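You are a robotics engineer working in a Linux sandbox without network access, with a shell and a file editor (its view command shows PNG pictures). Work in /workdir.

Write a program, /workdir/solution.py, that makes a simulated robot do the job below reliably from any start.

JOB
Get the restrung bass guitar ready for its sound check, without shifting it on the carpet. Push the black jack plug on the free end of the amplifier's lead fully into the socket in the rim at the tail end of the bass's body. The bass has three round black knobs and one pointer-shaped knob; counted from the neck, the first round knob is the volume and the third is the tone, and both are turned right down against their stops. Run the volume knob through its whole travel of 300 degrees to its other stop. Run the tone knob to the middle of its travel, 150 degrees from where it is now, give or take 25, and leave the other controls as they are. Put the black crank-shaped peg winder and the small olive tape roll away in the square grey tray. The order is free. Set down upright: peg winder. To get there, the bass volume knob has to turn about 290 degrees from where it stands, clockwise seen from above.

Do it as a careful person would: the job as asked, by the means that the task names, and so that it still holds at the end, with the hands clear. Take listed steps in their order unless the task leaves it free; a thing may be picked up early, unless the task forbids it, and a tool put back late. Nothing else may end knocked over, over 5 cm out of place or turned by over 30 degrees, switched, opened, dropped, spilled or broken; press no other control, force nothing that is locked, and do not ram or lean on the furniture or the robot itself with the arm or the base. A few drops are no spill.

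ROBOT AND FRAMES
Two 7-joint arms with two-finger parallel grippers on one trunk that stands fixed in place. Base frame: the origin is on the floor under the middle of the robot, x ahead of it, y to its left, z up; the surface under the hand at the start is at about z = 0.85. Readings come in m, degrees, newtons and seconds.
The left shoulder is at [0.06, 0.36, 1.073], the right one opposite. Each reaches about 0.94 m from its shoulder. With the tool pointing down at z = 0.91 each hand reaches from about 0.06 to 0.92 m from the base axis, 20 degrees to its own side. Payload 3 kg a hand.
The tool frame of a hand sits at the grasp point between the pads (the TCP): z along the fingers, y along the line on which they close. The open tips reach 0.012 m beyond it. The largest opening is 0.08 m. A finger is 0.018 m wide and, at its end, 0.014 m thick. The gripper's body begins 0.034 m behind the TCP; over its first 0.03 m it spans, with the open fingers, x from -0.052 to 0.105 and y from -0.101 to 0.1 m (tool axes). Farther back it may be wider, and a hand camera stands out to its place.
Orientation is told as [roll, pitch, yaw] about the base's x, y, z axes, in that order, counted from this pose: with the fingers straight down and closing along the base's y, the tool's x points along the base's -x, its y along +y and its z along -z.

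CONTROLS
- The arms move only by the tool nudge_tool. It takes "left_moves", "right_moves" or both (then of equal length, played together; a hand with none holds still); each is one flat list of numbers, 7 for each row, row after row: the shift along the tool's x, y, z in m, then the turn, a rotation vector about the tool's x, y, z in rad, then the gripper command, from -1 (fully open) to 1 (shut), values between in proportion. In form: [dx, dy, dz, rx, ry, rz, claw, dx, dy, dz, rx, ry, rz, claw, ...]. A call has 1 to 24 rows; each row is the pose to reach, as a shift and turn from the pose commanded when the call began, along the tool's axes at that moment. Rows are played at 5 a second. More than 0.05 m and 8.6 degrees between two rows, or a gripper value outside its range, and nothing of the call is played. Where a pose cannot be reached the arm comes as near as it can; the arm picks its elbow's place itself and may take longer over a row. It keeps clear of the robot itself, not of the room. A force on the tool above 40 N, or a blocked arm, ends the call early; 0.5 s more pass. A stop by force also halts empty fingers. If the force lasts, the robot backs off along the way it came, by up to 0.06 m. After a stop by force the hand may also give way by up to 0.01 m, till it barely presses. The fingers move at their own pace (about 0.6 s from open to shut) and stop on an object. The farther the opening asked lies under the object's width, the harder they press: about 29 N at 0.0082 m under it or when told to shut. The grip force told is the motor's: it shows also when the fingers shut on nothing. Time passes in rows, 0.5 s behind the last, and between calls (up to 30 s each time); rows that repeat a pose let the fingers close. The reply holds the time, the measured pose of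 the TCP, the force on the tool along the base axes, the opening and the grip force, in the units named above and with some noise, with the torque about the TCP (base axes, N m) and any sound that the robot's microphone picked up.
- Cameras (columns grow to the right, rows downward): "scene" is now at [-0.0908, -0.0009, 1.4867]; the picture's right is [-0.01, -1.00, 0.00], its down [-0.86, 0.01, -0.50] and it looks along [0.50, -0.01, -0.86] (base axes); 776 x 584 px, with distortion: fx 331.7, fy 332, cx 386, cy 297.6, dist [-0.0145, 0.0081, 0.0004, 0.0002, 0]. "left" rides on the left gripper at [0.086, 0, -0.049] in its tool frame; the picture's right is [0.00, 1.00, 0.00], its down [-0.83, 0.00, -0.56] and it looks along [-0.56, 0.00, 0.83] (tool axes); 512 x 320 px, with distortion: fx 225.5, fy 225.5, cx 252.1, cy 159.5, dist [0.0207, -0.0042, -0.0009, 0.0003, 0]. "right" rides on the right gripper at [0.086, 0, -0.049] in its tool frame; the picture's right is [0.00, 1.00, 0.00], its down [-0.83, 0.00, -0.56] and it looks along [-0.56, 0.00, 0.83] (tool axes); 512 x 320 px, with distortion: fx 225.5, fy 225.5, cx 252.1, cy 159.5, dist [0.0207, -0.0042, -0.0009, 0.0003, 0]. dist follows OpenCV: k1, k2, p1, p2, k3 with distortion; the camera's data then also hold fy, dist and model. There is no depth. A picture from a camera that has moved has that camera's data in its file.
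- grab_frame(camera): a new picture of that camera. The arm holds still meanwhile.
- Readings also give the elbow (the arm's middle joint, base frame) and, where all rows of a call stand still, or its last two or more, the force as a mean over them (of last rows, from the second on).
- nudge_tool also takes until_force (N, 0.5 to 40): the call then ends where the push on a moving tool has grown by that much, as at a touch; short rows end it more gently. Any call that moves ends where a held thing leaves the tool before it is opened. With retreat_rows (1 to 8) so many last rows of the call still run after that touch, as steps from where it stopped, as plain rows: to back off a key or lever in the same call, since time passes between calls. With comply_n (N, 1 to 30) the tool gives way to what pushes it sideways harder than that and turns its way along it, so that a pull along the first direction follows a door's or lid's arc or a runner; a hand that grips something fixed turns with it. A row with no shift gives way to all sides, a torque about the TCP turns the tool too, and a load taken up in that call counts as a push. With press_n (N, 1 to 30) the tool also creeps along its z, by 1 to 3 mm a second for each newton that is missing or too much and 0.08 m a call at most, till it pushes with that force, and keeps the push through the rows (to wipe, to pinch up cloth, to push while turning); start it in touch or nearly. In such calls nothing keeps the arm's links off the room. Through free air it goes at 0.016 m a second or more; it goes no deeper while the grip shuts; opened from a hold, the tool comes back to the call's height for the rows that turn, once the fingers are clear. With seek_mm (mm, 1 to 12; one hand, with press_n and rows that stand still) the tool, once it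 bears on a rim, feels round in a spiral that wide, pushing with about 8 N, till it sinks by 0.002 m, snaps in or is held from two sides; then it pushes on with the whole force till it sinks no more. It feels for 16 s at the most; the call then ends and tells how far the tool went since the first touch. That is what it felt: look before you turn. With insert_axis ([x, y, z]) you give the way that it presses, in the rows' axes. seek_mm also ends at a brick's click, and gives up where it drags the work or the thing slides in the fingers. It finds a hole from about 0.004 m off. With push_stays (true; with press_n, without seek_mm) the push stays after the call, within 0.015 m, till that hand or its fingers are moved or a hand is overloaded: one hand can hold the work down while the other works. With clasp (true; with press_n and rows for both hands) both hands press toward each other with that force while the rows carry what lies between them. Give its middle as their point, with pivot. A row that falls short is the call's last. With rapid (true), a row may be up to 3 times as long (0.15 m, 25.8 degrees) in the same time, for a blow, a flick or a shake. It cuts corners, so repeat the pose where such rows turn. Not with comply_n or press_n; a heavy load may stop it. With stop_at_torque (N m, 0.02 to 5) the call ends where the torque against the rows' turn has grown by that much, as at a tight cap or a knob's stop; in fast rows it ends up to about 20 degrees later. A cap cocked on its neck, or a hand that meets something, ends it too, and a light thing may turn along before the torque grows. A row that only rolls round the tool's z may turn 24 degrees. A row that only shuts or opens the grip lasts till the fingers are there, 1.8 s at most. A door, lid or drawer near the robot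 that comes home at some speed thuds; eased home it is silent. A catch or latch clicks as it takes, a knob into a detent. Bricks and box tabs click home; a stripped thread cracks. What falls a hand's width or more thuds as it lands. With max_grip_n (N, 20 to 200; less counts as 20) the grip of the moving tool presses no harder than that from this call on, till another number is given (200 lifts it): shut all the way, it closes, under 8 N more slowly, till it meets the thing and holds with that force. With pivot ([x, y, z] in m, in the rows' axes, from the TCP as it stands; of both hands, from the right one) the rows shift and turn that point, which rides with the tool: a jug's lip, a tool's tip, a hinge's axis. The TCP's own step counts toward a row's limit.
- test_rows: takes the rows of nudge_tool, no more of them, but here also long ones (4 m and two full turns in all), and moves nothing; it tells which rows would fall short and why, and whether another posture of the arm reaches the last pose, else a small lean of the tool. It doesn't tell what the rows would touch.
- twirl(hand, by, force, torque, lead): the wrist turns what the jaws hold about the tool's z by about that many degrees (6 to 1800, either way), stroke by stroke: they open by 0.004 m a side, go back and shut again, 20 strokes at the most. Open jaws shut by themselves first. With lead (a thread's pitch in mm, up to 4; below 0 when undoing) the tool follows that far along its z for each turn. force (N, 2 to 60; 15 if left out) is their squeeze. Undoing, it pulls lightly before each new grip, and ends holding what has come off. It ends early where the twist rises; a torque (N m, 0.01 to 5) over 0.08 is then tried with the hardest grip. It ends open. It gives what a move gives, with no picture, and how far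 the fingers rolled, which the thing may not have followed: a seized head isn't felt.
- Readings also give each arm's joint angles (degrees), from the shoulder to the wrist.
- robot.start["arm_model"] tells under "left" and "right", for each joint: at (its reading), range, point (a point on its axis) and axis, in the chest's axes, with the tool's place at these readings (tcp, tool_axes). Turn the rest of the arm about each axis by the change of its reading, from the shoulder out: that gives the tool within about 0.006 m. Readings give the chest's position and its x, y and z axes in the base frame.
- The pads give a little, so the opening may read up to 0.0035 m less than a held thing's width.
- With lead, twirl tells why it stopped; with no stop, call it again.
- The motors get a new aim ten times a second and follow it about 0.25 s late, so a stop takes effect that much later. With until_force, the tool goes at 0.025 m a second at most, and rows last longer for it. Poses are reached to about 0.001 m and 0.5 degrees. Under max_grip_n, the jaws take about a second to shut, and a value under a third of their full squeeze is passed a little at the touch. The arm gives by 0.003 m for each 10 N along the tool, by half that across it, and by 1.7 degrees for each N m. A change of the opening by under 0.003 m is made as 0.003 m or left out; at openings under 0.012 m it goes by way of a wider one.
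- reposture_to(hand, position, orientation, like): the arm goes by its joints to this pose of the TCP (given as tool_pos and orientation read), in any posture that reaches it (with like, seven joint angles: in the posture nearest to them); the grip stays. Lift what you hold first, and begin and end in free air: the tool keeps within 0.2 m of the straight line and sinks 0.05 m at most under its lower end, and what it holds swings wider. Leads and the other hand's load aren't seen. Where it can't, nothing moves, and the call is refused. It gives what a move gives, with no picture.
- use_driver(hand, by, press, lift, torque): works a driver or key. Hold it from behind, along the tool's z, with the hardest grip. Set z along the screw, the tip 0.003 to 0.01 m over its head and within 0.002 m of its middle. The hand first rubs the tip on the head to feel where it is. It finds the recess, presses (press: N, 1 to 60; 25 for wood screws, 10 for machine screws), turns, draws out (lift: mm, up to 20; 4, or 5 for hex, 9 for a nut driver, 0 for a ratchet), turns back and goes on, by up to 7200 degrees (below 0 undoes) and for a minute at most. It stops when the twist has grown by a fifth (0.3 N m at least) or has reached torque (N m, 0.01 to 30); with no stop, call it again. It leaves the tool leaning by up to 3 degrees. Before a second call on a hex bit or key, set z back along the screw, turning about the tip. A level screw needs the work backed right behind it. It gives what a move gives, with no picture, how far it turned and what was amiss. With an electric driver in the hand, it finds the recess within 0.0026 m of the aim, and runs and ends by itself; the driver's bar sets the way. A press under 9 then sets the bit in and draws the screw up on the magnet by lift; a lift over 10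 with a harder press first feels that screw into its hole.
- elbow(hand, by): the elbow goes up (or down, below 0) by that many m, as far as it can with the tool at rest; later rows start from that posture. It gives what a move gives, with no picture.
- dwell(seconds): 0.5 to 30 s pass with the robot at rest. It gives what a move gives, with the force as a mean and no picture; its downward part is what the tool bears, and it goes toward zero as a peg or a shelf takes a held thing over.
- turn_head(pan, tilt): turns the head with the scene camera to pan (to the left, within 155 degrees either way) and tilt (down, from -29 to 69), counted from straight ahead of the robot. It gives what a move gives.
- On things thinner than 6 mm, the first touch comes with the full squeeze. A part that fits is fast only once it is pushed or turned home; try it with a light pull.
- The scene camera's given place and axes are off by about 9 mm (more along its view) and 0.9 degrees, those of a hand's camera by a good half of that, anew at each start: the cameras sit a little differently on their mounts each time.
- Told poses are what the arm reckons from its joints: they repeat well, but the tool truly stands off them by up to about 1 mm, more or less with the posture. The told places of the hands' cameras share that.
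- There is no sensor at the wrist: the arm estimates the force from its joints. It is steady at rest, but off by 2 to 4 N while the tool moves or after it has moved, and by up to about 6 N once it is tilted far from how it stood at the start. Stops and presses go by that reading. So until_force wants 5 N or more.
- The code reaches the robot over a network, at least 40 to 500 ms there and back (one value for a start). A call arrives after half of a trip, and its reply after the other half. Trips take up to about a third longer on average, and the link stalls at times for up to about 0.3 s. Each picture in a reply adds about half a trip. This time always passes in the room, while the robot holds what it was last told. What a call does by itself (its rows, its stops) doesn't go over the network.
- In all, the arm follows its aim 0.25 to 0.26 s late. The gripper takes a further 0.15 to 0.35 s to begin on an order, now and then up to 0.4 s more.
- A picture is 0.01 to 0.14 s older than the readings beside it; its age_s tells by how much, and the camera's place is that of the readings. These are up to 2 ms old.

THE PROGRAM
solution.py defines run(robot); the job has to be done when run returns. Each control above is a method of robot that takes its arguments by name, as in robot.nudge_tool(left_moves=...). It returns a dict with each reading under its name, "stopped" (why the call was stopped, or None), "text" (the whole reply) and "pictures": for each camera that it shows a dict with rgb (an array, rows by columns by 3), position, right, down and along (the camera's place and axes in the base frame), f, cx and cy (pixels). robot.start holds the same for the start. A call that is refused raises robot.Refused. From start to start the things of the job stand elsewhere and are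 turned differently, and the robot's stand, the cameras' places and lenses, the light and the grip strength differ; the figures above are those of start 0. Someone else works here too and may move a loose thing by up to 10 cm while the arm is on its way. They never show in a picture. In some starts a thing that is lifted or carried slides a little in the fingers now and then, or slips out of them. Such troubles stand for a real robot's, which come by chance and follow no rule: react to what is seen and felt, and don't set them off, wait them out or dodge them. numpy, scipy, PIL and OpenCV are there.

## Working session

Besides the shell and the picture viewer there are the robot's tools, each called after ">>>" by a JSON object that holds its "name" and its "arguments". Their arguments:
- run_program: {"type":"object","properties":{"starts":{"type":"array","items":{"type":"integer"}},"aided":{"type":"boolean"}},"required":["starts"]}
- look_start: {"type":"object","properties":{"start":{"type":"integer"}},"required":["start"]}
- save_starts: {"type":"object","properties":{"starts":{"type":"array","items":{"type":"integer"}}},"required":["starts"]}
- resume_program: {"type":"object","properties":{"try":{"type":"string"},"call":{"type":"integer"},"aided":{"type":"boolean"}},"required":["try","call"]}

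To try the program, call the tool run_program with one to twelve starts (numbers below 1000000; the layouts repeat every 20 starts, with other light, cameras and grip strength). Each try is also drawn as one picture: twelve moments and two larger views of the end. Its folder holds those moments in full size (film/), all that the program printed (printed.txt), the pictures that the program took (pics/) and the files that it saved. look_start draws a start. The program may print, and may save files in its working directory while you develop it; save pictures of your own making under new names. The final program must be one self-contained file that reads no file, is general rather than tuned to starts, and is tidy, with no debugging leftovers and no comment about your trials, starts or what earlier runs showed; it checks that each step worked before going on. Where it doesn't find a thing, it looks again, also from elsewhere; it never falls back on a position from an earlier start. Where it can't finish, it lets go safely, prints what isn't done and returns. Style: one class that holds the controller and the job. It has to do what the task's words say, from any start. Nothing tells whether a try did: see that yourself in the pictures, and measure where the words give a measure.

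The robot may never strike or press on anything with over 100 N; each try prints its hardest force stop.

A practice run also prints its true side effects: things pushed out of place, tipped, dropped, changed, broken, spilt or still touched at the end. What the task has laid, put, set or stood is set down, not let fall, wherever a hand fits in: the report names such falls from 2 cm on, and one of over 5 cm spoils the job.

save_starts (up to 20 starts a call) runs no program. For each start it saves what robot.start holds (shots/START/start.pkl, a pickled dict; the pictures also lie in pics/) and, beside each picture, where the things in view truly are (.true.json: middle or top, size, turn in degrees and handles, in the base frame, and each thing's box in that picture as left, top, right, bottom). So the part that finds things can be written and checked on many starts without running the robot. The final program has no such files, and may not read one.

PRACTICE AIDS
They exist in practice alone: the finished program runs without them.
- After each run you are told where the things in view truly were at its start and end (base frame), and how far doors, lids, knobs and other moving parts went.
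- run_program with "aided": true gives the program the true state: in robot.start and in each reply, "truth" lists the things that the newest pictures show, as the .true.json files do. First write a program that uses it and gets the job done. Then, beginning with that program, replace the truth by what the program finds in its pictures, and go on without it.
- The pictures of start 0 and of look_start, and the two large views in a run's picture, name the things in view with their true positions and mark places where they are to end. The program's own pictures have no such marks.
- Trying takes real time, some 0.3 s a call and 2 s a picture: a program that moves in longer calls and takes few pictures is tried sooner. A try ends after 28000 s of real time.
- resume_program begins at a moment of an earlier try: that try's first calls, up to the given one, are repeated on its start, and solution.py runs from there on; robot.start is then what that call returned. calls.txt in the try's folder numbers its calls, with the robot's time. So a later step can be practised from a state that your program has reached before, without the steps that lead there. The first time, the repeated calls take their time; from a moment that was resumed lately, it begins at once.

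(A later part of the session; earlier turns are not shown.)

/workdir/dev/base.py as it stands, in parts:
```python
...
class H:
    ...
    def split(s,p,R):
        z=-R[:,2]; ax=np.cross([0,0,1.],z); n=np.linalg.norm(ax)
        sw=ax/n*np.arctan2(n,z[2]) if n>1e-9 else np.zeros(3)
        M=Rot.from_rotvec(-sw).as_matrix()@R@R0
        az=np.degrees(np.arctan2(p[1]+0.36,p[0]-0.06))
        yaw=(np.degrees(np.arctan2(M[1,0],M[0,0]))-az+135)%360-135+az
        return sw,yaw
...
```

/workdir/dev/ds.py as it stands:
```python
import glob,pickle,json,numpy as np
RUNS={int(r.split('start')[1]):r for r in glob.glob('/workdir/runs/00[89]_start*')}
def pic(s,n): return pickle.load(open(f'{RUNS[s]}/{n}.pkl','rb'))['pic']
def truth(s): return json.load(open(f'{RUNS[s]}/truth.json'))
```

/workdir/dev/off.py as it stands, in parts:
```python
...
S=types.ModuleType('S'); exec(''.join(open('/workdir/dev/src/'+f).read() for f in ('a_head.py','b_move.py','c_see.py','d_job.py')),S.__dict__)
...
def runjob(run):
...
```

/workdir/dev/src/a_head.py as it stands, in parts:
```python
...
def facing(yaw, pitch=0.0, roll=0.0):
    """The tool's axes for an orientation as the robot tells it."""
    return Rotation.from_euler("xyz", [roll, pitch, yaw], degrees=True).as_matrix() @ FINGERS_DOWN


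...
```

```bash
cd /workdir/dev; sed -n 1,300p src/d_job.py
```

```text
    # Looking about

    def snap(self):
        picture = self.robot.grab_frame(camera="right")["pictures"]["right"]
        return self.add_view(picture, self.state["right_finger_gap"])

    def look_from(self, place, axes):
        self.opening["right"] = OPEN
        self.unwind()
        self.travel(*self.leant(np.array(place, float), axes))
        return self.snap()

    def look_at(self, place, distance, anew=False):
        """A picture of a place from a safe pose; anew, from another side than the hand is on."""
        now = self.lean_and_yaw(*self.pose())[1]
        poses, efforts = [], []
        for yaw, pitch, back in product(np.arange(0, 360, 20), (0, -15), (0, 0.05)):
            axes, turn = facing(yaw, pitch), abs(wrapped(yaw - now))
            poses.append((place + axes @ [back, 0, -distance], axes))
            efforts.append(turn / 180 - pitch / 20 + 10 * back + 3 * (anew and turn < 60))
        return self.look_from(*poses[np.argmin(self.hazard(poses, OPEN, self.obstacles()) + efforts)])

    def seek(self, name, views, middle, reach):
        """Find a thing within reach of a place in the views and note it; true if it is there."""
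        small = name in ("tape", "winder")
        thing = self.find(SHAPES[name], views, (*middle[:2], self.floor(middle) if small else BENCH), reach,
                          self.things.get(name))
        if not self.convincing(thing, reach):
            return False
        if small and not thing.model.leans and thing.place[2] != self.floor(thing.place):
            thing = self.fit(thing.model, views, (*thing.place[:2], self.floor(thing.place), thing.yaw))
        if name == "amplifier" and thing.axes[:, 0] @ thing.place < 0:
            thing = self.posed(AMPLIFIER, (*thing.place, thing.yaw + 180), thing.quality)
        self.things[name] = thing
        return True

    def convincing(self, thing, reach=0):
        """Whether a fit is good enough: in the tray the contrast is low, and a wide area holds look-alikes."""
        shaded = thing.model is not TRAY and self.floor(thing.place) > BENCH
        doubt = int(reach > 0.25) + int(reach > 0.15 and thing.model.leans)
        return thing.quality > GOOD_FIT - 0.12 * shaded + 0.08 * doubt and thing.place[0] > BENCH_EDGE

    def survey(self, names):
        """Look over the bench for these things, from more places for as long as one is missing."""
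        self.opening["right"] = OPEN
        views, missing = [], list(names)
        for stations in (SURVEY, FARTHER_SURVEY):
            new = [self.look_from(place, facing(*angles)) for place, angles in stations]
            views += new
            if self.wood is None:
                self.learn_wood(views)
                self.calibrate(views)
            missing = [name for name in missing if not self.seek(name, views, *REGIONS[name])]
            if not missing:
                break

    def search(self, name):
        """Find a thing anew: from two sides of where it should be, else all over the bench."""
        last = self.things.get(name)
        if last:
            for distance, reach in ((0.14, 0.1), (0.22, 0.17)):
                views = [self.look_at(last.place, distance, anew) for anew in (False, True)]
                if name in ("tape", "winder") and "tray" in self.things and self.room_in_tray(last.place[None]) > -0.03:
                    self.seek("tray", views, self.things["tray"].place, 0.12)
                if self.seek(name, views, last.place, reach):
                    return
            del self.things[name]
        self.survey([name])
        if name not in self.things:
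            raise RuntimeError(f"the {name} is not to be seen")

    def still_there(self, name, view):
        """Update a thing from a new view; false if it has moved, None if a full hand cannot search for it."""
        old = self.things[name]
        new = self.fit(old.model, [view], old.pose)
        if self.convincing(new) and new.quality > old.quality - 0.2 and np.linalg.norm(new.place - old.place) < 0.007:
            self.things[name] = new
            return True
        if not self.seek(name, [view], old.place, 0.14):
            if self.held:
                return None
            self.search(name)
            return False
        new = self.things[name]
        return (new.model is old.model and np.linalg.norm(new.place - old.place) < 0.007
                and abs(wrapped(new.yaw - old.yaw, new.model.symmetry or 1)) < 15)

    # Putting the winder and the tape away

    def room_in_tray(self, points):
        """How far these points are, at the least, inside the tray's walls."""
        tray = self.things["tray"]
        return (TRAY_HALF - TRAY_WALL - abs((points - tray.place) @ tray.axes)[..., :2]).min((-1, -2))

    def floor(self, place):
        """The height of what lies under a place: the bench or the tray's floor."""
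        inside = "tray" in self.things and self.room_in_tray(np.array([[*place[:2], BENCH]])) > 0
        return BENCH + TRAY_FLOOR * inside

    def is_stowed(self, name):
        thing = self.things[name]
        foot = thing.place + thing.axes @ thing.model.parts[0].mean(0)
        return thing.model is SHAPES[name][0] and self.room_in_tray(foot[None]) > 0.003

    def approach(self, grasp, back, lift):
        """The poses that lead to a grasp: high up, then just clear of the thing."""
        place, axes = grasp
        above = place + axes @ [0, 0, -lift]
        hover = above + axes @ [back, 0, 0] * [1, 1, 0]
        return [(np.array([*hover[:2], max(CRUISE, hover[2] + 0.02)]), axes), (above, axes), grasp]

    def grasps(self, name):
        """Ways to take a standing thing, each with its cost, the best first."""
        thing, obstacles = self.things[name], self.obstacles([name])
        opening = (TAPE_WIDTH if name == "tape" else HANDLE_WIDTH) + 0.016
        tips = block((-0.009, 0.009), (-opening / 2 - 0.014, opening / 2 + 0.014), (0.012,))
        rolls = (0, -10, 10) if name == "tape" else (0,)
        options = list(product(thing.yaw + np.arange(0, 360, 15), rolls, (0, 0.07)))
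        plans = []
        for pitch in (0, -8, -15, 12, 24):
            paths = []
            for yaw, roll, back in options:
                axes = facing(yaw, pitch, roll)
                height = 0.003 - (tips @ axes[2]).min() if name == "tape" else HANDLE_GRIP
                paths.append(self.approach((thing.place + height * UP, axes), back, 0.024 if name == "tape" else 0.034))
            poses = [pose for hover, above, grasp in paths
                     for pose in (hover, ((hover[0] + above[0]) / 2, above[1]), above, grasp)]
            costs = self.hazard(poses, opening, obstacles).reshape(-1, 4).max(1)
            offset = (thing.place - paths[0][2][0]) @ facing(thing.yaw, pitch)
            further = self.spots(name, offset, facing(thing.yaw, pitch).T @ thing.axes, pitch, coarse=True)[0].cost
            for (yaw, roll, back), path, cost in zip(options, paths, costs):
                askew = abs(np.cos(np.radians(yaw - thing.yaw))) if name == "winder" else 0
                cost += further + askew + (abs(pitch) + 2 * abs(roll)) / 20 + 5 * back
                plans.append(SimpleNamespace(cost=cost, path=path, pitch=pitch, yaw=yaw, opening=opening))
        return sorted(plans, key=lambda plan: plan.cost)

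    def spots(self, name, offset, attitude, pitch, coarse=False):
        """Poses that set a thing down in the tray, given how it sits in the tool frame, the best first."""
        tray, model = self.things["tray"], TAPE if name == "tape" else WINDER
        other = self.things.get("winder" if name == "tape" else "tape")
        shared = other is not None and self.room_in_tray(other.place[None]) > 0
        points = np.vstack([part[::len(part) // 12 + 1] for part in model.parts]) @ attitude.T + offset
        grid = np.linspace(-0.03, 0.03, 5 if coarse else 11)
        bases = block(grid, grid, (TRAY_FLOOR,)) @ tray.axes.T + tray.place
        poses = [(base - axes @ offset, axes) for yaw in tray.yaw + np.arange(0, 360, 30 if coarse else 15)
                 for axes in [facing(yaw, pitch)] for base in bases]
        outlines = np.array([points @ axes.T + place for place, axes in poses])
        room = self.room_in_tray(outlines)
        if shared:
            apart = outlines[:, :, None, :2] - (np.vstack(other.model.parts)[::3] @ other.axes.T + other.place)[:, :2]
            room = np.minimum(room, np.linalg.norm(apart, axis=3).min((1, 2)) - 0.004)
        fitting = np.flatnonzero(room > min(0.006, room.max() - 0.002))
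        poses, room = [poses[k] for k in fitting], room[fitting]
        opening = (TAPE_WIDTH if name == "tape" else HANDLE_WIDTH) + 0.008
        costs = self.hazard(poses, opening, self.obstacles([name]), 0.014) + 10 * ramp(room, 0.016, 0) ** 2
        now = self.lean_and_yaw(*self.pose())[1]
        for k, (place, axes) in enumerate([] if coarse else poses):
            costs[k] += abs(self.lean_and_yaw(place, axes)[1] - now) / 120
            if not shared:
                costs[k] -= 100 * np.linalg.norm((place + axes @ offset - tray.place)[:2])
        return [SimpleNamespace(cost=costs[k], pose=poses[k]) for k in costs.argsort()[:8]]

    def lower(self, pose):
        """Move to a pose gently; true unless something in the way keeps the tool well short of it."""
        for _ in range(2):
            self.go(pose, step=0.005, until_force=8)
            if not self.state["stopped"] or np.linalg.norm(self.pose()[0] - pose[0]) < 0.002:
                break
        return np.linalg.norm(self.pose()[0] - pose[0]) < 0.0055

    def take(self, name, plan):
        """Follow a plan to a thing, looking on the way, and shut the fingers on it; true if it is held."""
        hover, above, grasp = plan.path
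        planned = self.things[name].place
        if not self.still_there(name, self.look_from(*hover)):
            return False
        self.opening["right"] = plan.opening
        self.go((above[0] + self.things[name].place - planned, above[1]), step=0.02)
        seen = self.things[name]
        new = self.fit(seen.model, [self.snap()], seen.pose)
        if new.quality > GOOD_FIT - 0.2 and np.linalg.norm(new.place - seen.place) < 0.005:
            if self.lower((grasp[0] + seen.place - planned, grasp[1])):
                self.grip(0, max_grip_n=20 if name == "tape" else 200)
                if self.gripping(name):
                    self.held = name
                    return True
                self.grip(plan.opening)
        self.go((above[0] + seen.place - planned, above[1]), (hover[0], hover[1]), step=0.02)
        return False

    def let_go(self):
        """Open the fingers a little and draw them back."""
        self.grip(min(self.state["right_finger_gap"] + 0.009, OPEN))
        self.held = None
        place, axes = self.pose()
        self.go((place + axes @ [0, 0, -0.035], axes), step=0.012)

    def watch(self, load):
        """Look at the load and note how far it has slid down in the fingers; return the view with it masked out."""
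        view, (place, axes) = self.snap(), self.pose()
        pose = (*place + axes @ load.offset, heading((axes @ load.attitude)[:, 0]))
        seen = self.fit(load.model, [view], pose, (2,), 3)
        slide = pose[2] - seen.place[2]
        if seen.quality > GOOD_FIT and slide > 0.003:
            load.offset, load.slide = load.offset - (slide + 0.001) * axes[2], load.slide + slide
        self.hide(view, (np.vstack(load.model.parts) @ load.attitude.T * 1.15 + load.offset) @ axes.T + place)
        return view

    def carry_to_tray(self, load, pitch):
        """Bring the load over a free spot in the tray, for as long as it sits fast; true if it gets there."""
        for _ in range(3):
            if not self.holding() or load.slide > 0.008 or self.state["right_finger_gap"] < load.gap - 0.002:
                return False
            spots = self.spots(self.held, load.offset, load.attitude, pitch)
            spot = next((spot for spot in spots if self.in_reach(spot.pose)), None)
            if spot is None:
                return False
            planned = self.things["tray"].place
            place, axes = spot.pose[0] + (CARRY[self.held] - TRAY_FLOOR) * UP, spot.pose[1]
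            self.rise(place[2])
            if self.travel(place, axes) and self.holding():
                there = self.still_there("tray", self.watch(load))
                if there is not False:
                    return bool(there) and self.go((place + self.things["tray"].place - planned, axes))
        return False

    def stow(self, name, plan):
        """One try at carrying a standing thing to the tray; if that fails, it is set down where it stood."""
        if not self.take(name, plan):
            return
        thing, (place, axes) = self.things[name], self.pose()
        upright = facing(plan.yaw, plan.pitch)
        load = SimpleNamespace(model=thing.model, offset=(thing.place - place) @ upright * [1, 0, 1], slide=0,
                               attitude=upright.T @ thing.axes, gap=self.state["right_finger_gap"])
        lifted = place + (BENCH + CARRY[name] - thing.place[2]) * UP
        self.go((lifted, axes), step=0.012)
        self.watch(load)
        arrived = self.carry_to_tray(load, plan.pitch)
        if not arrived and self.holding() and np.linalg.norm(self.pose()[0] - lifted) > 0.02:
            self.rise(lifted[2] + load.slide)
            self.travel(lifted + load.slide * UP, axes)
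        self.put_down(load.offset, load.attitude)

    def put_down(self, offset, attitude):
        """Lower the load on to whatever is under it, let go, and note where it should now be."""
        name, (place, axes) = self.held, self.pose()
        base = place + axes @ offset
        rest = place + (self.floor(base) - 0.001 - base[2]) * UP
        for _ in range(2):
            if self.holding() and self.pose()[0][2] > rest[2] + 0.006:
                self.go((rest, axes), step=0.003, until_force=7)
        self.let_go()
        self.things[name] = self.posed(SHAPES[name][0], (*base[:2], self.floor(base), heading((axes @ attitude)[:, 0])))

    def holds_on_fallen(self):
        """Ways to take the fallen winder; only the first, by the handle, lets the hand stand it up."""
        winder, obstacles = self.things["winder"], self.obstacles(["winder"])
        head, _, handle = (part.mean(0) for part in winder.model.parts)
        along = attitude_of(winder.pose[:5])
        holds = [(handle * [0, 1, 1], along, turn, pitch, HANDLE_WIDTH) for turn, pitch in ((0, -15), (180, 0))]
        holds += [(head + [shift, 0, 0], winder.axes, turn, 0, HEAD_WIDTH)
                  for turn, shift in ((0, 0.004), (180, 0.004), (90, -0.002), (-90, -0.002))]
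        plans = []
        for point, frame, turn, pitch, width in holds:
            axes, opening = frame @ facing(turn, pitch), width + 0.012
            place = placed(point, winder.pose) - 0.008 * axes[:, 2]
            tips = block((-0.009, 0.009), (-opening / 2 - 0.014, opening / 2 + 0.014), (0.012,)) @ axes.T + place
            place += max(self.floor(place) + 0.0015 - tips[:, 2].min(), 0) * UP
            path = self.approach((place, axes), 0, 0.026)
            pinches = (abs((obstacles - place) @ axes) < (0.012, opening / 2, 0.012)).all(1).any()
            cost = (self.hazard(path, opening, obstacles, 0.008).max() + 4 * bool(plans) + 20 * (1 + axes[2, 2])
                    + TOO_RISKY * pinches)
            plans.append(SimpleNamespace(cost=cost, path=path, opening=opening, number=len(plans)))
        return plans

    def stand_up(self, free_places, tried):
        """Take the fallen winder and stand it on a free place, or else lay it there, turned to suit the next try."""
        plans = sorted(self.holds_on_fallen(), key=lambda plan: plan.cost + 6 * tried.count(plan.number))
        plan = next((plan for plan in plans if plan.cost < TOO_RISKY and self.in_reach(*plan.path)), None)
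        if plan is None:
            raise RuntimeError("the winder has fallen where the hand cannot take it")
        tried.append(plan.number)
        if not self.take("winder", plan):
            return
        tried.clear()
        winder, obstacles, (place, axes) = self.things["winder"], self.obstacles(), self.pose()
        points = (placed(np.vstack(winder.model.parts), winder.pose) - place) @ axes
        level = attitude_of(winder.pose[:5]).T @ axes
        tip = turned([0, 90 * (plan.number == 0), 0])

        def over(base, axes, gap):
            load = points @ axes.T
            return np.array([*base[:2] - load[:, :2].mean(0), BENCH + gap - load[:, 2].min()]), axes
        self.rise(over(place, axes, CARRY["winder"])[0][2], step=0.012)
        ways = []
        for base, yaw in product([place, *free_places], range(-90, 181, 15)):
            flat = turned((heading(base - SHOULDER["right"]) + yaw) * UP) @ level
            stops = [over(base, flat, CARRY["winder"]), over(base, flat @ tip, 0.015), over(base, flat @ tip, 0)]
            cost = (self.hazard(self.route(stops, 0.04), plan.opening, obstacles).max() + abs(yaw - 80) / 60
                    + 20 * ramp(np.linalg.norm(obstacles[:, :2] - base[:2], axis=1).min(), 0.075, 0.03))
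```

```bash
cd /workdir/dev; sed -n 300,600p src/d_job.py; cat src/z_debug.py
```

```text
                    + 20 * ramp(np.linalg.norm(obstacles[:, :2] - base[:2], axis=1).min(), 0.075, 0.03))
            ways.append((cost, stops))
        ways = [stops for _, stops in sorted(ways, key=lambda way: way[0])[:12]]
        way = next((stops for stops in ways if self.in_reach(*stops)), None)
        if way and self.travel(*way[0]) and self.gripping("winder"):
            self.go(way[1], step=0.015)
        self.put_down(points[(points @ self.pose()[1][2]).argmin()], np.eye(3))

    def tidy(self):
        for name in ("tray", "tape", "winder"):
            if name not in self.things:
                self.search(name)
        free_places, tried = [self.things[name].place for name in ("winder", "tape")], []
        for _ in range(14):
            if self.things["winder"].model is not WINDER:
                self.stand_up(free_places, tried)
                self.search("winder")
                continue
            plans = {name: self.grasps(name) for name in ("tape", "winder") if not self.is_stowed(name)}
            if not plans:
                return
            name = min(plans, key=lambda key: plans[key][0].cost + 3.5 * (key == "winder"))
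            plan = next((p for p in plans[name][:10] if p.cost < TOO_RISKY and self.in_reach(*p.path)), None)
            if plan is None:
                raise RuntimeError(f"the hand cannot get at the {name}")
            self.stow(name, plan)
            self.search(name)
        if not (self.is_stowed("winder") and self.is_stowed("tape")):
            raise RuntimeError("the winder and the tape are not both in the tray")

    # The knobs

    def read_knobs(self):
        """Look at the knobs from two sides: note where the bass is, and return each knob's place and index line."""
        for _ in range(3):
            if "bass" not in self.things:
                self.search("bass")
            bass = self.things["bass"]
            above = bass.place + bass.axes @ [-0.004, 0.042, 0.12]
            views = [self.look_from(above, facing(bass.yaw + yaw)) for yaw in (-25, 155)]
            rough = self.fit(KNOBS, views, bass.pose)
            caps = {name: self.fit(CAP, views, (*rough.place + rough.axes @ cap, 0), (0, 1, 2))
                    for name, cap in CAPS.items()}
            if min(cap.quality for cap in caps.values()) > GOOD_FIT:
                break
            self.search("bass")
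        else:
            raise RuntimeError("the knobs are not to be seen")
        yaw = heading(caps["volume"].place - caps["tone"].place) - heading(CAPS["volume"])
        self.things["bass"] = self.posed(KNOBS, (*caps["tone"].place[:2], BENCH, yaw), rough.quality)
        for cap in caps.values():
            cap.line = self.index_line(cap, views)
        return caps

    def index_line(self, cap, views):
        """The direction of the bright line that runs out from a knob's cap, in the bass's frame."""
        angles, radii = np.meshgrid(np.radians(np.arange(0, 360, 2)), np.linspace(0.009, 0.012, 4))
        ring = np.stack([radii * np.cos(angles), radii * np.sin(angles), np.full_like(radii, -0.0005)], -1)
        profile = 0
        for view in views:
            middle = self.fit(CAP, [view], (*cap.place, 0)).place
            blue = self.sample(view, view.rgb[..., 2].astype(np.float32), middle + ring @ self.bass_top().T)
            ridge = blue - np.maximum(np.roll(blue, 8, 1), np.roll(blue, -8, 1))
            profile += np.sort(ridge, 0)[:3].mean(0) / blue.max()
        return 2 * int(profile.argmax())

    def bass_top(self):
        """The axes of the bass's top, which slopes up towards the neck."""
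        slope = np.degrees(np.arctan2(CAPS["volume"][2] - CAPS["tone"][2], CAPS["volume"][1]))
        return self.things["bass"].axes @ turned([slope, 0, 0])

    def roll(self, angle, pace, **options):
        """Turn the tool about its own axis, clockwise seen from above; return how far it got."""
        before = self.pose()[1]
        rolls = np.radians(np.linspace(0, angle, int(abs(angle) / pace + 0.99) + 1)[1:])
        if self.nudge([(0, 0, 0, 0, 0, roll) for roll in rolls], **options):
            return angle
        return heading((before.T @ self.pose()[1])[:, 0])

    def turn_knob(self, cap, yaws, angle, to_stop):
        """Turn a knob clockwise by an angle, in strokes between two yaws of the hand.

        The last degrees before a stop go slowly, and a stop that is felt too early is tried again.
        """
        top = self.bass_top()
        seat = cap.place + 0.001 * top[:, 2]
        quick = max(angle - 18, 0) if to_stop else angle
        axes = top @ facing(yaws[0] if quick >= 0 else yaws[1])
        self.travel(seat + 0.03 * top[:, 2], axes)
        self.grip(KNOB_WIDTH + 0.009)
        if not self.lower((seat, axes)):
            raise RuntimeError("the fingers do not get round the knob")
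        strokes, rolled = int(np.ceil(abs(quick) / (yaws[0] - yaws[1]))), 0
        for number in range(strokes + 3 * to_stop):
            if abs(rolled) > 0.5:
                self.roll(-rolled, 15)
            self.grip(0, max_grip_n=20)
            on_knob = self.gripping("knob")
            if on_knob and number < strokes:
                rolled = self.roll(quick / strokes, 7.5)
            elif on_knob:
                rolled = self.roll(min(angle, 24) + 9, 1.5, stop_at_torque=0.25)
            angle -= rolled
            self.grip(KNOB_WIDTH + 0.009)
            if not on_knob or (number >= strokes and angle < 0):
                break
        self.go((seat + 0.03 * top[:, 2], self.pose()[1]), step=0.015)

    def set_knobs(self):
        """Turn the two knobs until their index lines show the travel asked for."""
        caps = self.read_knobs()
        zero = {name: cap.line for name, cap in caps.items()}
        tone, volume, at_stop = 0, 0, False
        for _ in range(5):
            if abs(tone - TONE_TURN) > 8:
                self.turn_knob(caps["tone"], (116, 41), TONE_TURN - tone, False)
            if not at_stop:
                self.turn_knob(caps["volume"], (140, 69), VOLUME_TURN - volume, True)
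            caps, before = self.read_knobs(), volume
            tone, volume = ((zero[name] - caps[name].line + 30) % 360 - 30 for name in ("tone", "volume"))
            at_stop = volume >= VOLUME_TURN - 3 or VOLUME_TURN - 9 < volume <= before
            if abs(tone - TONE_TURN) <= 8 and at_stop:
                return
        raise RuntimeError(f"the volume is turned by {volume} degrees and the tone by {tone}")

    # The plug

    def park_left(self):
        self.rise(BENCH + 0.16, "left")
        self.go((np.array([0.42, 0.3, 1.28]), facing(0)), hand="left")

    def hold_bass(self):
        """Press on the bare top of the body with the left hand, against the plug's push; true if it bears there."""
        bass = self.things["bass"]
        spot, axes = bass.place + bass.axes @ BARE_TOP + 0.012 * UP, facing(bass.yaw - 80)
        self.opening["left"] = 0
        if not self.go((spot + 0.1 * UP, axes), (spot + 0.015 * UP, axes), hand="left"):
            return False
        for _ in range(3):
            self.go((spot - 0.008 * UP, axes), hand="left", step=0.003, until_force=6)
            if self.pose("left")[0][2] < spot[2] + 0.004:
                break
        self.nudge(np.zeros((6, 6)), "left", press_n=20, comply_n=3, push_stays=True)
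        return self.state["left_contact_force"][2] > 10

    def look_at_socket(self, first, second):
        """Where the socket should be, and two pictures of it, each given by a turn, a pitch and a height."""
        bass = self.things["bass"]
        socket, yaw = bass.place + bass.axes @ SOCKET_PLACE, bass.yaw + SOCKET_YAW
        poses = [(socket + turned((yaw + turn) * UP) @ [-0.035, 0, height], facing(yaw + turn, pitch))
                 for turn, pitch, height in (first, second)]
        view = self.look_from(*poses[0])
        self.go(self.leant(*poses[1]))
        return socket, yaw, [view, self.snap()]

    def find_socket(self):
        """The socket's mouth, and axes whose x runs into it."""
        for offsets in ([(20, -5, 0.06), (-20, -12, 0.045)], [(0, -10, 0.07), (35, -10, 0.05)]):
            socket, yaw, views = self.look_at_socket(*offsets)
            ring = self.fit(SOCKET, views, (*socket, yaw), (0, 1))
            if ring.quality > GOOD_FIT:
                return ring.place, ring.axes @ turned([0, -SOCKET_RISE, 0])
            self.read_knobs()
        raise RuntimeError("the socket is not to be seen")

    def inspect_plug(self):
        """Look at the loose plug from opposite sides, which also sharpens the camera's calibration."""
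        if "plug" not in self.things:
            self.search("plug")
        plug = self.things["plug"]
        yaw = wrapped(plug.yaw + 90 - 120, 180) + 120
        views = [self.look_from(plug.place + 0.11 * UP, facing(yaw - turn)) for turn in (0, 180)]
        self.calibrate(views)
        if not self.seek("plug", views, plug.place, 0.12):
            self.search("plug")

    def take_plug(self):
        """Take the plug by its barrel; return the place of its tip in the tool frame, or None."""
        plug = self.things["plug"]
        grasp = plug.place + plug.axes @ [-0.0122, 0, 0.0137], facing(plug.yaw)
        plan = SimpleNamespace(path=self.approach(grasp, 0, 0.02), opening=0.028)
        if not self.take("plug", plan):
            return None
        plug, place = self.things["plug"], self.pose()[0]
        return np.array([-((plug.place - place) @ plug.axes)[0] - PIN_LENGTH, 0, place[2] - BENCH - BARREL_RADIUS])

    def way_in(self, tip, mouth, socket_axes):
        """The tool's poses with the plug's tip clear of the bass, just before the mouth, and in up to the catch."""
        way, axes = socket_axes[:, 0], socket_axes @ FINGERS_DOWN
        tips = [mouth - 0.03 * way + 0.008 * UP, mouth - 0.012 * way, mouth + (PIN_LENGTH - 0.006) * way]
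        return [self.leant(place - axes @ tip, axes, way, place) for place in tips]

    def insert(self, clear, before, inside):
        """Carry the plug to the socket and slide its pin in; true if the pin has entered."""
        def entered():
            return np.linalg.norm(self.pose()[0] - inside[0]) < 0.0125
        place, axes = self.pose()
        self.go((place + 0.02 * UP, axes), clear, before, step=0.02)
        if self.gripping("plug"):
            self.go(inside, step=0.004, until_force=8)
        if self.gripping("plug") and not entered():
            self.press_plug(10, 3, seek_mm=7)
        return self.gripping("plug") and entered()

    def push_home(self):
        """Push the plug past its catch while the left hand holds the bass; true if it snaps in or stands a pull."""
        home = False
        if self.hold_bass():
            self.press_plug(24, 14)
            home = "heard: snap" in self.state["text"]
            self.press_plug(2, 6)
            if not home and not self.nudge([(0.001 * k, 0, 0, 0, 0, 0) for k in range(1, 9)], until_force=6):
                home = self.press_plug(2, 8)
        self.park_left()
        return home

    def press_plug(self, force, rows, **options):
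        return self.nudge(np.zeros((rows, 6)), press_n=force, insert_axis=[-1, 0, 0], **options)

    def lay_plug_down(self, rest, tip, way_in):
        """Take the plug back the way it came and lay it where it lay at first, if it is still held."""
        if self.gripping("plug"):
            place, axes = self.pose()
            spot, level = rest.place + rest.axes @ [tip[0] + PIN_LENGTH, 0, BARREL_RADIUS + tip[2]], facing(rest.yaw)
            at_socket = np.linalg.norm(place - way_in[2][0]) < 0.035
            back = way_in[1::-1] if at_socket else [(place + 0.02 * UP, axes)]
            self.go(*back, (spot + 0.018 * UP, level), step=0.015)
            place, axes = self.pose()
            self.go((np.array([*place[:2], spot[2] - 0.001]), axes), step=0.003, until_force=7)
        place, axes = self.pose()
        self.let_go()
        self.things["plug"] = self.posed(PLUG, (*place[:2], BENCH, heading(-axes[:, 0])))

    def plug_is_home(self, mouth, socket_axes):
        """Whether the barrel stands out of the socket; the lead would draw a loose plug out."""
        barrel = mouth + np.linspace(-0.022, -0.01, 12)[None, :, None] * socket_axes[:, 0]
        views = self.look_at_socket((-50, 0, 0.06), (40, 0, 0.06))[2]
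        return min(self.sample(view, self.evidence(view, "foreign"), barrel).mean() for view in views) > 0.6

    def plug_in(self):
        rest = None
        for _ in range(8):
            self.inspect_plug()
            rest = rest or self.things["plug"]
            at_rest = np.linalg.norm(self.things["plug"].place - rest.place) < 0.02
            mouth, socket_axes = self.find_socket()
            tip = self.take_plug()
            if tip is None:
                continue
            way_in = self.way_in(tip, mouth, socket_axes)
            if (at_rest or tip[2] < 0.0095) and self.insert(*way_in) and self.push_home():
                self.let_go()
                if self.plug_is_home(mouth, socket_axes):
                    return
                self.things["plug"] = self.posed(PLUG, (*mouth[:2] - 0.05 * socket_axes[:2, 0], BENCH, rest.yaw))
            else:
                self.lay_plug_down(rest, tip, way_in)
        raise RuntimeError("the plug is not home in the socket")

    # The job

    def clear_hands(self):
        """Set down whatever is still held, and take both hands away from the bench."""
        if self.held:
            place, axes = self.pose()
            self.go((np.array([*place[:2], BENCH + 0.013]), axes), step=0.003, until_force=7)
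            self.let_go()
        self.rise(CRUISE)
        place, axes = self.pose()
        self.go(self.leant(np.array([*place[:2], BENCH + 0.25]), axes))
        self.park_left()

    def run(self):
        steps = (("looking over the bench", lambda: self.survey(SHAPES)),
                 ("putting the winder and the tape away", self.tidy), ("setting the knobs", self.set_knobs),
                 ("plugging the lead in", self.plug_in), ("taking the hands clear", self.clear_hands))
        self.park_left()
        for what, step in steps:
            try:
                step()
            except Exception as trouble:
                print(f"Not done: {what}: {trouble}")
                with suppress(self.robot.Refused):
                    self.clear_hands()


def run(robot):
    SoundCheck(robot).run()


# ---- development logging
import functools, time as _time
_LOGGED="carry_to_tray put_down seek still_there take stow search check grasps read_knobs turn_knob find_socket take_plug insert hold_bass stand_up push_home lay_plug_down plug_is_home plug_in_hand".split()
def _f(x):
    if isinstance(x, SimpleNamespace):
        d=vars(x)
        if 'quality' in d: return 'Thing(%s %.0f q%.2f c%.0f%s%s)'%(np.round(x.place,4).tolist(),x.yaw,x.quality,x.cover,' line %d'%x.line if 'line' in d else '',' LYING%d %s'%([x.model is m for m in FALLEN_WINDERS].index(True),np.round(x.pose[4:])) if x.model.leans else '')
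        if 'rgb' in d: return 'view'
        if 'path' in d: return 'Plan(%s)'%{k:np.round(v,3).tolist() for k,v in d.items() if k in('cost','pitch','yaw')}
        if 'pose' in d: return 'Spot(%.2f %s)'%(x.cost,np.round(x.pose[0],3).tolist())
        return 'ns'
    if isinstance(x,np.ndarray): return str(np.round(x,4).tolist()) if x.size<7 else 'arr'
    if isinstance(x,dict): return '{'+', '.join('%s:%s'%(k,_f(v)) for k,v in x.items())+'}'
    if isinstance(x,(list,tuple)): return '['+', '.join(_f(v) for v in x[:3])+']'
    return '%.4g'%x if isinstance(x,float) else str(x)
_watch=SoundCheck.watch
def _w(self,load):
    r=_watch(self,load); LOG.write('        slide %.4f\n'%load.slide); return r
SoundCheck.watch=_w
def _wrap(name):
    fn=getattr(SoundCheck,name)
    @functools.wraps(fn)
    def g(self,*a,**k):
        r=fn(self,*a,**k)
        LOG.write('%7.1f %s(%s) -> %s\n'%(self.state['clock'],name,_f(a[:1]) if name in('take','seek','still_there','stow','search','check','grasps','spots','turn_knob') else '',_f(r[:1] if name in('grasps','spots') else r))); 
        if name in('seek','still_there','take') and a[0] in self.things: LOG.write('           = %s\n'%_f(self.things[a[0]]))
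        LOG.flush(); return r
    setattr(SoundCheck,name,g)
for _n in _LOGGED:
    if hasattr(SoundCheck,_n): _wrap(_n)
class _Spy:
    def __init__(s,r): s.r=r; s.start=r.start; s.Refused=r.Refused; s.n=0
    def __getattr__(s,n):
        def f(**k):
            d=getattr(s.r,n)(**k); s.n+=1
            h='left' if 'left_moves' in k else 'right'
            o={a:b for a,b in k.items() if 'moves' not in a}
            extra=[l for l in d['text'].split('\n') if not l.startswith(('clock','left_','right_','chest','head pan','right joints allow','left joints allow'))] if n!='grab_frame' else []
            if n=='nudge_tool': LOG.write('   #%d %s %s %s F%s M%s gap %s %s %s\n'%(s.n,h[0],d[h+'_tool_pos'],d[h+'_orientation'],d[h+'_contact_force'],d[h+'_moment'][2],'%s J%d,%d,%d'%(d[h+'_finger_gap'],*d[h+'_joint angles'][:3]),o or '',' || '.join(extra)))
            else: LOG.write('   #%d %s %s\n'%(s.n,n,' || '.join(extra)[:150]))
            if 'truth' in d and n=='grab_frame':
                LOG.write('        truth '+'; '.join('%s %s %s %s'%(t['name'].split()[-2],t['centre'],t.get('yaw'),t.get('tilt')) for t in d['truth'] if t['name'] in('peg winder','olive masking tape roll','grey tray','black jack plug') and 'centre' in t)+'\n')
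            LOG.flush(); return d
        return f
def run(robot):
    global LOG
    LOG=open('log.txt','w')
    job=SoundCheck(_Spy(robot)); job.run(); LOG.write('END %s\n'%job.state['clock']); LOG.close()
```

```bash
cd /workdir/dev; cat t30.py; echo ------; cat t27.py; echo -----; cat off.py; echo ----; cat plugonly.txt; cat e1.py
```

```text
from off import *
import ast
T=np.array([[0, 1, 0], [-0.829, 0, -0.559], [-0.559, 0, 0.829]])
for run in sys.argv[1:]:
    j,V,sv=runjob(run); L=open(f'/workdir/runs/{run}/log.txt').read().split('\n'); out=[]
    for i,l in enumerate(L):
        m=re.match(r'\s+#(\d+) r (\[.*?\]) (\[.*?\])',l)
        if m: P=np.array(ast.literal_eval(m[2])); o=ast.literal_eval(m[3]); A=S.facing(o[2],o[1],o[0])
        m=re.match(r'\s+#(\d+) grab',l)
        if m:
            v=V[int(m[1])]; ax=v.axes@T; tcp=v.place-ax@[0.086,0,-0.049]
            out.append('%s:%s r%s'%(m[1],np.round((tcp-P)@A*1000,1),np.round(S.Rotation.from_matrix(A.T@ax).as_rotvec(degrees=True),1)))
    print(run,' '.join(out[5:17]))
------
import sys,re,ast,glob,numpy as np
lat=np.array([0.794,0.607,0]); way=np.array([-0.607,0.794,0])
for f in sorted(glob.glob('/workdir/runs/0[123]*/log.txt')):
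    rows=[]
    for l in open(f):
        m=re.match(r'\s+#(\d+) r (\[.*?\]) (\[.*?\]) F(\[.*?\]) M\S+ gap (\S+)(.*)',l)
        if m: rows.append((int(m[1]),np.array(ast.literal_eval(m[2])),np.array(ast.literal_eval(m[4])),float(m[5]),m[6]))
    kn=[(rows[i][1]-rows[i-1][1],rows[i][2]-rows[i-1][2]) for i in range(1,len(rows)) if "'max_grip_n': 20}" in rows[i][4] and rows[i][1][2]>0.89]
    for i,r in enumerate(rows):
        if 'snap' in r[4] and i+2<len(rows) and rows[i+2][3]>0.015:
            d=(rows[i+1][1]-rows[i+2][1])*1000; dF=rows[i+1][2]-rows[i+2][2]; b=(rows[i+1][1]-rows[i-1][1])*1000
            k=np.mean([a@lat*1000 for a,_ in kn]) if kn else np.nan; kf=np.mean([a@lat for _,a in kn]) if kn else np.nan
            print(f.split('/')[3],'held-open lat %.1f z %.1f  dF lat %.1f z %.1f | held-inside lat %.1f z %.1f ax %.1f | knob pull %.1f F %.1f'%(d@lat,d[2],dF@lat,dF[2],b@lat,b[2],b@way,k,kf))
-----
import sys,time,importlib; sys.path.insert(0,'/workdir/dev'); sys.path.insert(0,'/workdir')
from ds import *
import types,numpy as np,cv2
S=types.ModuleType('S'); exec(''.join(open('/workdir/dev/src/'+f).read() for f in ('a_head.py','b_move.py','c_see.py','d_job.py')),S.__dict__)
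def new():
    return S.SoundCheck(types.SimpleNamespace(start={'right_tool_pos':[0.55,-0.45,1.15],'right_orientation':[0,15,90],'right_finger_gap':0.08,'text':'','right_joint angles':[0]*7}))
def off(s):
    T=truth(s); o=np.array(T['bass tone knob']['centre'])-[0.684,-0.187,0.898]; return (o/0.05).round()*0.05
def job(s,names='s0 s1 s2 s3'):
    j=new(); V={n:j.add_view(pic(s,n),0.08) for n in 's0 s1 s2 s3 k0 k1 j0 j1 p0 p1 w0 w1 t0 g0'.split()}
    sv=[V[n] for n in names.split()]; j.calibrate(sv); j.learn_wood(sv[:4]); return j,V,sv
from geo import load
import glob,re
from mont import mont
def runjob(run):
    j=new(); fs=sorted(glob.glob(f'/workdir/runs/{run}/pics/*_right.png'))[1:]; gaps={}; g=0.08
    for l in open(f'/workdir/runs/{run}/log.txt'):
        m=re.match(r'\s+#(\d+) r .* gap ([\d.]+)',l)
        if m: g=float(m[2])
        m=re.match(r'\s+#(\d+) grab',l)
        if m: gaps[int(m[1])]=g
    num=lambda f:int(f.split('/')[-1][:3])
    sv=[j.add_view(load(f),0.08) for f in fs[:5]]; j.learn_wood(sv); j.calibrate(sv)
    V={n:j.add_view(load(f),g) for f,(n,g) in zip(fs,gaps.items())}
    return j,V,sv
def draw(j,v,ths,im=None,z=1):
    im=cv2.resize(v.rgb if im is None else im,None,fx=z,fy=z,interpolation=cv2.INTER_CUBIC)
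    for t in ths:
        for p in t.model.parts: cv2.polylines(im,[cv2.convexHull((((j.project(v,p@t.axes.T+t.place)+.5)*z-.5)*16).astype(np.int32))],True,(255,0,0),1,shift=4)
    return im
----
SoundCheck.tidy=lambda s:None
SoundCheck.set_knobs=lambda s:s.read_knobs()
import sys; sys.path.insert(0,'/workdir/dev')
from ed import *
A,B,C,D=['/workdir/dev/src/'+f for f in ('a_head.py','b_move.py','c_see.py','d_job.py')]
def R(f,a,b):
    s=open(f).read(); assert s.count(a)==1,(a,s.count(a)); open(f,'w').write(s.replace(a,b))
def M(f,name,new):
    import re
    s=open(f).read(); m=re.search(r'^    def %s\(.*?(?=^    (def |# |@)|^def |\Z)'%name,s,re.S|re.M); assert m,name
    tail=re.search(r'\n*\Z',m[0])[0]
    open(f,'w').write(s[:m.start()]+new.strip('\n')+tail+s[m.end():])
```

```bash
cd /workdir/dev; ls ../runs | tail -20; cat > t31.py <<'E'
from off import *
import ast
T=np.array([[0, 1, 0], [-0.829, 0, -0.559], [-0.559, 0, 0.829]])
for run in sys.argv[1:]:
    j,V,sv=runjob(run); L=open(f'/workdir/runs/{run}/log.txt').read().split('\n'); print(run, 'mount',np.round(j.mount[:3]*1000,1),np.round(j.mount[3:],2))
    for i,l in enumerate(L):
        m=re.match(r'\s+#(\d+) r (\[.*?\]) (\[.*?\])',l)
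        if m: P=np.array(ast.literal_eval(m[2])); o=ast.literal_eval(m[3]); A=S.facing(o[2],o[1],o[0])
        m=re.match(r'\s+#(\d+) grab',l)
        if m:
            v=V[int(m[1])]; d=(v.place-(P+A@[0.086,0,-0.049]))*1000; ax=v.axes@T
            r=S.Rotation.from_matrix(A.T@ax).as_rotvec(degrees=True)
            print('  ',m[1],P,o,'world',np.round(d,1),'tool',np.round(d@A,1),'rot tool',np.round(r,2),'rot world',np.round(A@r,2))
E
python3 t31.py $(ls ../runs | grep -E '^033' | head -2)
```

```text
026_start108
026_start109
027_start103
027_start104
027_start105
027_start107
027_start108
028_start103
029_start103
030_start103
030_start108
030_start56
031_start103
032_start103
033_start103
033_start44
033_start45
033_start49
033_start56
033_start79
033_start103 mount [ 3.2  1.6 -2.3] [-0.87  0.59  0.66]
   3 [ 0.3997 -0.6598  1.1602] [0.2, 10.0, 0.1] world [-0.8 -1.5 -0.5] tool [ 0.7 -1.5  0.6] rot tool [ 0.16 -0.34 -0.01] rot world [-0.16 -0.34  0.03]
   5 [ 0.5196 -0.6601  1.1209] [-0.2, -21.9, 0.2] world [-1.  -1.6 -1.1] tool [ 1.4 -1.6  0.6] rot tool [-0.03 -0.26  0.04] rot world [ 0.04 -0.26 -0.02]
   7 [ 0.5508 -0.5004  1.1592] [0.1, 9.7, -70.2] world [-1.3 -1.7 -1.2] tool [-1.3 -1.8  1. ] rot tool [-0.01 -0.15 -0.09] rot world [-0.13 -0.08  0.09]
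   9 [ 0.5199 -0.2     1.1511] [0.1, 10.1, 0.2] world [-1.2 -1.5 -0.4] tool [ 1.1 -1.5  0.6] rot tool [-0.12 -0.26  0.05] rot world [ 0.11 -0.26 -0.08]
   11 [ 0.5493 -0.4498  1.1497] [0.1, 15.1, 89.9] world [-0.9 -1.5 -0.9] tool [1.2 0.9 1.3] rot tool [-0.05 -0.36 -0.12] rot world [0.36 0.07 0.1 ]
   13 [ 0.6788 -0.0951  0.9712] [0.1, -0.2, -25.0] world [-1.6 -2.  -0.8] tool [ 0.6 -2.5  0.8] rot tool [-0.13 -0.2  -0.18] rot world [ 0.03 -0.24  0.18]
   16 [ 0.6781 -0.0955  0.971 ] [-0.4, -0.1, 155.0] world [-0.8 -2.  -1.1] tool [0.1 2.2 1.1] rot tool [-0.13 -0.23  0.05] rot world [-0.02  0.26 -0.05]
   18 [ 0.5964 -0.3513  0.961 ] [0.0, 0.2, 89.7] world [-0.8 -1.5 -0.4] tool [1.5 0.7 0.4] rot tool [-0.03 -0.13 -0.17] rot world [0.13 0.03 0.17]
   21 [ 0.5965 -0.3508  0.9595] [0.0, 0.0, -89.7] world [-1.2 -1.8 -0.8] tool [-1.8 -1.3  0.8] rot tool [-0.01 -0.18 -0.19] rot world [-0.18 -0.01  0.19]
   24 [ 0.7476 -0.2125  0.9287] [0.1, -5.1, 147.8] world [-1.2 -1.7 -0.2] tool [-0.1  2.1  0.2] rot tool [ 0.06 -0.25  0.05] rot world [ 0.17  0.18 -0.06]
   26 [ 0.7294 -0.2274  0.9151] [0.1, -11.8, 107.6] world [-0.7 -1.4 -0.7] tool [1.3 1.1 0.4] rot tool [-0.03 -0.27 -0.09] rot world [0.25 0.09 0.09]
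   29 [ 0.5854 -0.351   0.9594] [0.2, -0.3, 0.2] world [-1.  -1.8 -0.5] tool [ 1.1 -1.8  0.5] rot tool [-0.03 -0.13 -0.15] rot world [ 0.03 -0.13  0.15]
   31 [ 0.5835 -0.3521  0.8833] [0.1, 0.4, 0.0] world [-1.1 -1.7 -0.5] tool [ 1.1 -1.7  0.5] rot tool [-0.08 -0.24 -0.02] rot world [ 0.08 -0.24  0.02]
   34 [ 0.5839 -0.3513  0.8643] [0.2, -0.1, 0.1] world [-1.1 -1.8 -0.5] tool [ 1.1 -1.8  0.5] rot tool [-0.01 -0.24  0.01] rot world [ 0.01 -0.24 -0.01]
   36 [ 0.7521 -0.238   0.8737] [0.2, -3.0, 127.6] world [-1.3 -1.1 -0.4] tool [0.1 1.7 0.4] rot tool [ 0.07 -0.33 -0.01] rot world [0.3  0.14 0.  ]
   53 [ 0.5862 -0.3514  0.9594] [0.2, 0.1, 90.4] world [-1.5 -1.4 -0.3] tool [1.4 1.5 0.4] rot tool [-0.03 -0.23  0.14] rot world [ 0.23  0.03 -0.14]
   56 [ 0.5853 -0.3508  0.9598] [0.1, 0.0, -89.9] world [-1.7 -1.5 -0.5] tool [-1.5 -1.7  0.5] rot tool [-0.03 -0.2  -0.13] rot world [-0.2  -0.03  0.13]
   59 [ 0.7478 -0.2123  0.9293] [-0.1, -5.0, 147.9] world [-1.2 -1.8 -0.6] tool [-0.   2.2  0.6] rot tool [ 0.06 -0.27  0.08] rot world [ 0.19  0.21 -0.09]
   61 [ 0.7286 -0.2275  0.9144] [0.3, -12.1, 107.4] world [-0.8 -1.6 -0.5] tool [1.4 1.2 0.2] rot tool [ 0.09 -0.21 -0.09] rot world [ 0.23 -0.04  0.07]
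   64 [ 0.5853 -0.354   0.9595] [0.1, -0.1, 3.7] world [-0.9 -2.  -0.3] tool [ 1.  -1.9  0.3] rot tool [-0.08 -0.28 -0.03] rot world [ 0.09 -0.28  0.03]
   66 [ 0.5842 -0.3542  0.8841] [0.1, 0.1, 3.7] world [-1.  -1.7 -0.5] tool [ 1.1 -1.6  0.5] rot tool [-0.07 -0.23 -0.04] rot world [ 0.09 -0.23  0.03]
   69 [ 0.5851 -0.3537  0.8634] [-0.2, 0.1, 4.1] world [-1.4 -1.4 -0.5] tool [ 1.5 -1.3  0.6] rot tool [-0.04 -0.19  0.02] rot world [ 0.06 -0.19 -0.02]
   71 [ 0.7512 -0.238   0.8739] [-0.4, -3.2, 127.4] world [-0.9 -0.8 -0.8] tool [0.1 1.2 0.8] rot tool [-0.04 -0.3  -0.07] rot world [0.21 0.21 0.08]
   84 [ 0.7118 -0.2278  0.9302] [0.3, 0.1, 77.6] world [-0.9 -2.  -0.9] tool [2.2 0.4 1. ] rot tool [-0.08 -0.22 -0.1 ] rot world [0.23 0.03 0.09]
   86 [ 0.7525 -0.2018  0.9281] [0.0, 0.2, 167.8] world [-1.2 -2.  -0.5] tool [-0.8  2.2  0.5] rot tool [ 0.06 -0.27  0.13] rot world [ 0.11  0.26 -0.13]
033_start44 mount [ 4.5  1.7 -5.1] [-0.1   0.16  0.06]
   3 [ 0.4004 -0.66    1.1592] [-0.1, 9.9, -0.1] world [0.5 1.3 0.5] tool [-0.4  1.3 -0.6] rot tool [ 0.09 -0.22 -0.07] rot world [-0.08 -0.22  0.09]
   5 [ 0.5188 -0.6592  1.1208] [-0.2, -21.8, 0.3] world [ 0.8  1.3 -1.1] tool [-0.4  1.3  1.3] rot tool [ 0.   -0.23 -0.1 ] rot world [-0.04 -0.23  0.09]
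   7 [ 0.5511 -0.5002  1.1602] [0.0, 10.2, -70.3] world [ 0.6  1.4 -0.3] tool [1.  1.  0.4] rot tool [-0.02 -0.21 -0.14] rot world [-0.18 -0.11  0.13]
   9 [ 0.5193 -0.2011  1.1503] [-0.1, 9.9, 0.4] world [ 0.6  2.2 -0.3] tool [-0.6  2.2  0.1] rot tool [-0.01 -0.18 -0.03] rot world [ 0.02 -0.18  0.03]
   11 [ 0.5486 -0.4499  1.15  ] [0.1, 15.0, 90.0] world [ 0.6  1.4 -0.7] tool [-1.5 -0.6  0.3] rot tool [-0.01 -0.16  0.02] rot world [ 0.16  0.   -0.02]
   13 [ 0.7319 -0.1432  0.9703] [-0.1, 0.2, -24.3] world [ 0.5  1.6 -0.5] tool [0.2 1.7 0.5] rot tool [ 0.   -0.27 -0.19] rot world [-0.11 -0.24  0.19]
   16 [ 0.7301 -0.1439  0.9701] [-0.4, 0.1, 156.4] world [ 0.8  1.5 -0.2] tool [ 0.1 -1.7  0.3] rot tool [-0.1  -0.19 -0.01] rot world [-0.01  0.22  0.01]
   18 [ 0.6495 -0.3977  0.9611] [-0.1, 0.1, 89.5] world [ 0.7  0.9 -1.1] tool [-0.9 -0.7  1.1] rot tool [ 0.03 -0.19 -0.08] rot world [ 0.19 -0.03  0.08]
   21 [ 0.6493 -0.3996  0.9602] [0.0, 0.1, -89.9] world [ 0.5  1.4 -0.7] tool [1.4 0.6 0.7] rot tool [ 0.07 -0.25 -0.17] rot world [-0.25  0.07  0.17]
   24 [ 0.7999 -0.2585  0.9287] [0.1, -4.9, 147.5] world [ 0.6  1.7 -0.3] tool [-0.4 -1.7  0.3] rot tool [-0.07 -0.16 -0.09] rot world [0.03 0.17 0.1 ]
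   26 [ 0.78   -0.2732  0.9146] [-0.2, -12.0, 108.0] world [ 0.9  1.2 -0.2] tool [-0.8 -1.3  0.4] rot tool [-0.07 -0.13 -0.13] rot world [0.11 0.08 0.15]
   29 [ 0.6369 -0.3973  0.9604] [-0.1, 0.0, -0.6] world [ 1.4  1.2 -0.8] tool [-1.4  1.2  0.8] rot tool [ 0.1  -0.11 -0.2 ] rot world [-0.1 -0.1  0.2]
   31 [ 0.6367 -0.3982  0.8833] [-0.1, -0.2, -0.4] world [ 0.3  1.2 -0.7] tool [-0.3  1.2  0.7] rot tool [ 0.07 -0.1  -0.05] rot world [-0.07 -0.1   0.05]
   34 [ 0.6354 -0.399   0.8637] [0.4, 0.3, -0.4] world [ 0.9  1.4 -0.5] tool [-0.9  1.4  0.6] rot tool [ 0.06 -0.14 -0.05] rot world [-0.06 -0.14  0.05]
   36 [ 0.8042 -0.285   0.8742] [-0.2, -2.8, 127.5] world [ 0.7  2.4 -1.3] tool [-1.4 -2.   1.4] rot tool [-0.12 -0.23 -0.11] rot world [0.11 0.23 0.12]
   49 [ 0.7627 -0.2739  0.9298] [0.2, 0.1, 77.8] world [ 0.8  1.5 -1. ] tool [-1.6 -0.5  1. ] rot tool [-0.09 -0.08 -0.13] rot world [0.1  0.07 0.13]
   51 [ 0.8042 -0.2474  0.9287] [-0.1, 0.0, 167.9] world [ 0.7  1.  -0.4] tool [ 0.5 -1.1  0.4] rot tool [-0.01 -0.24  0.04] rot world [ 0.04  0.24 -0.03]
```

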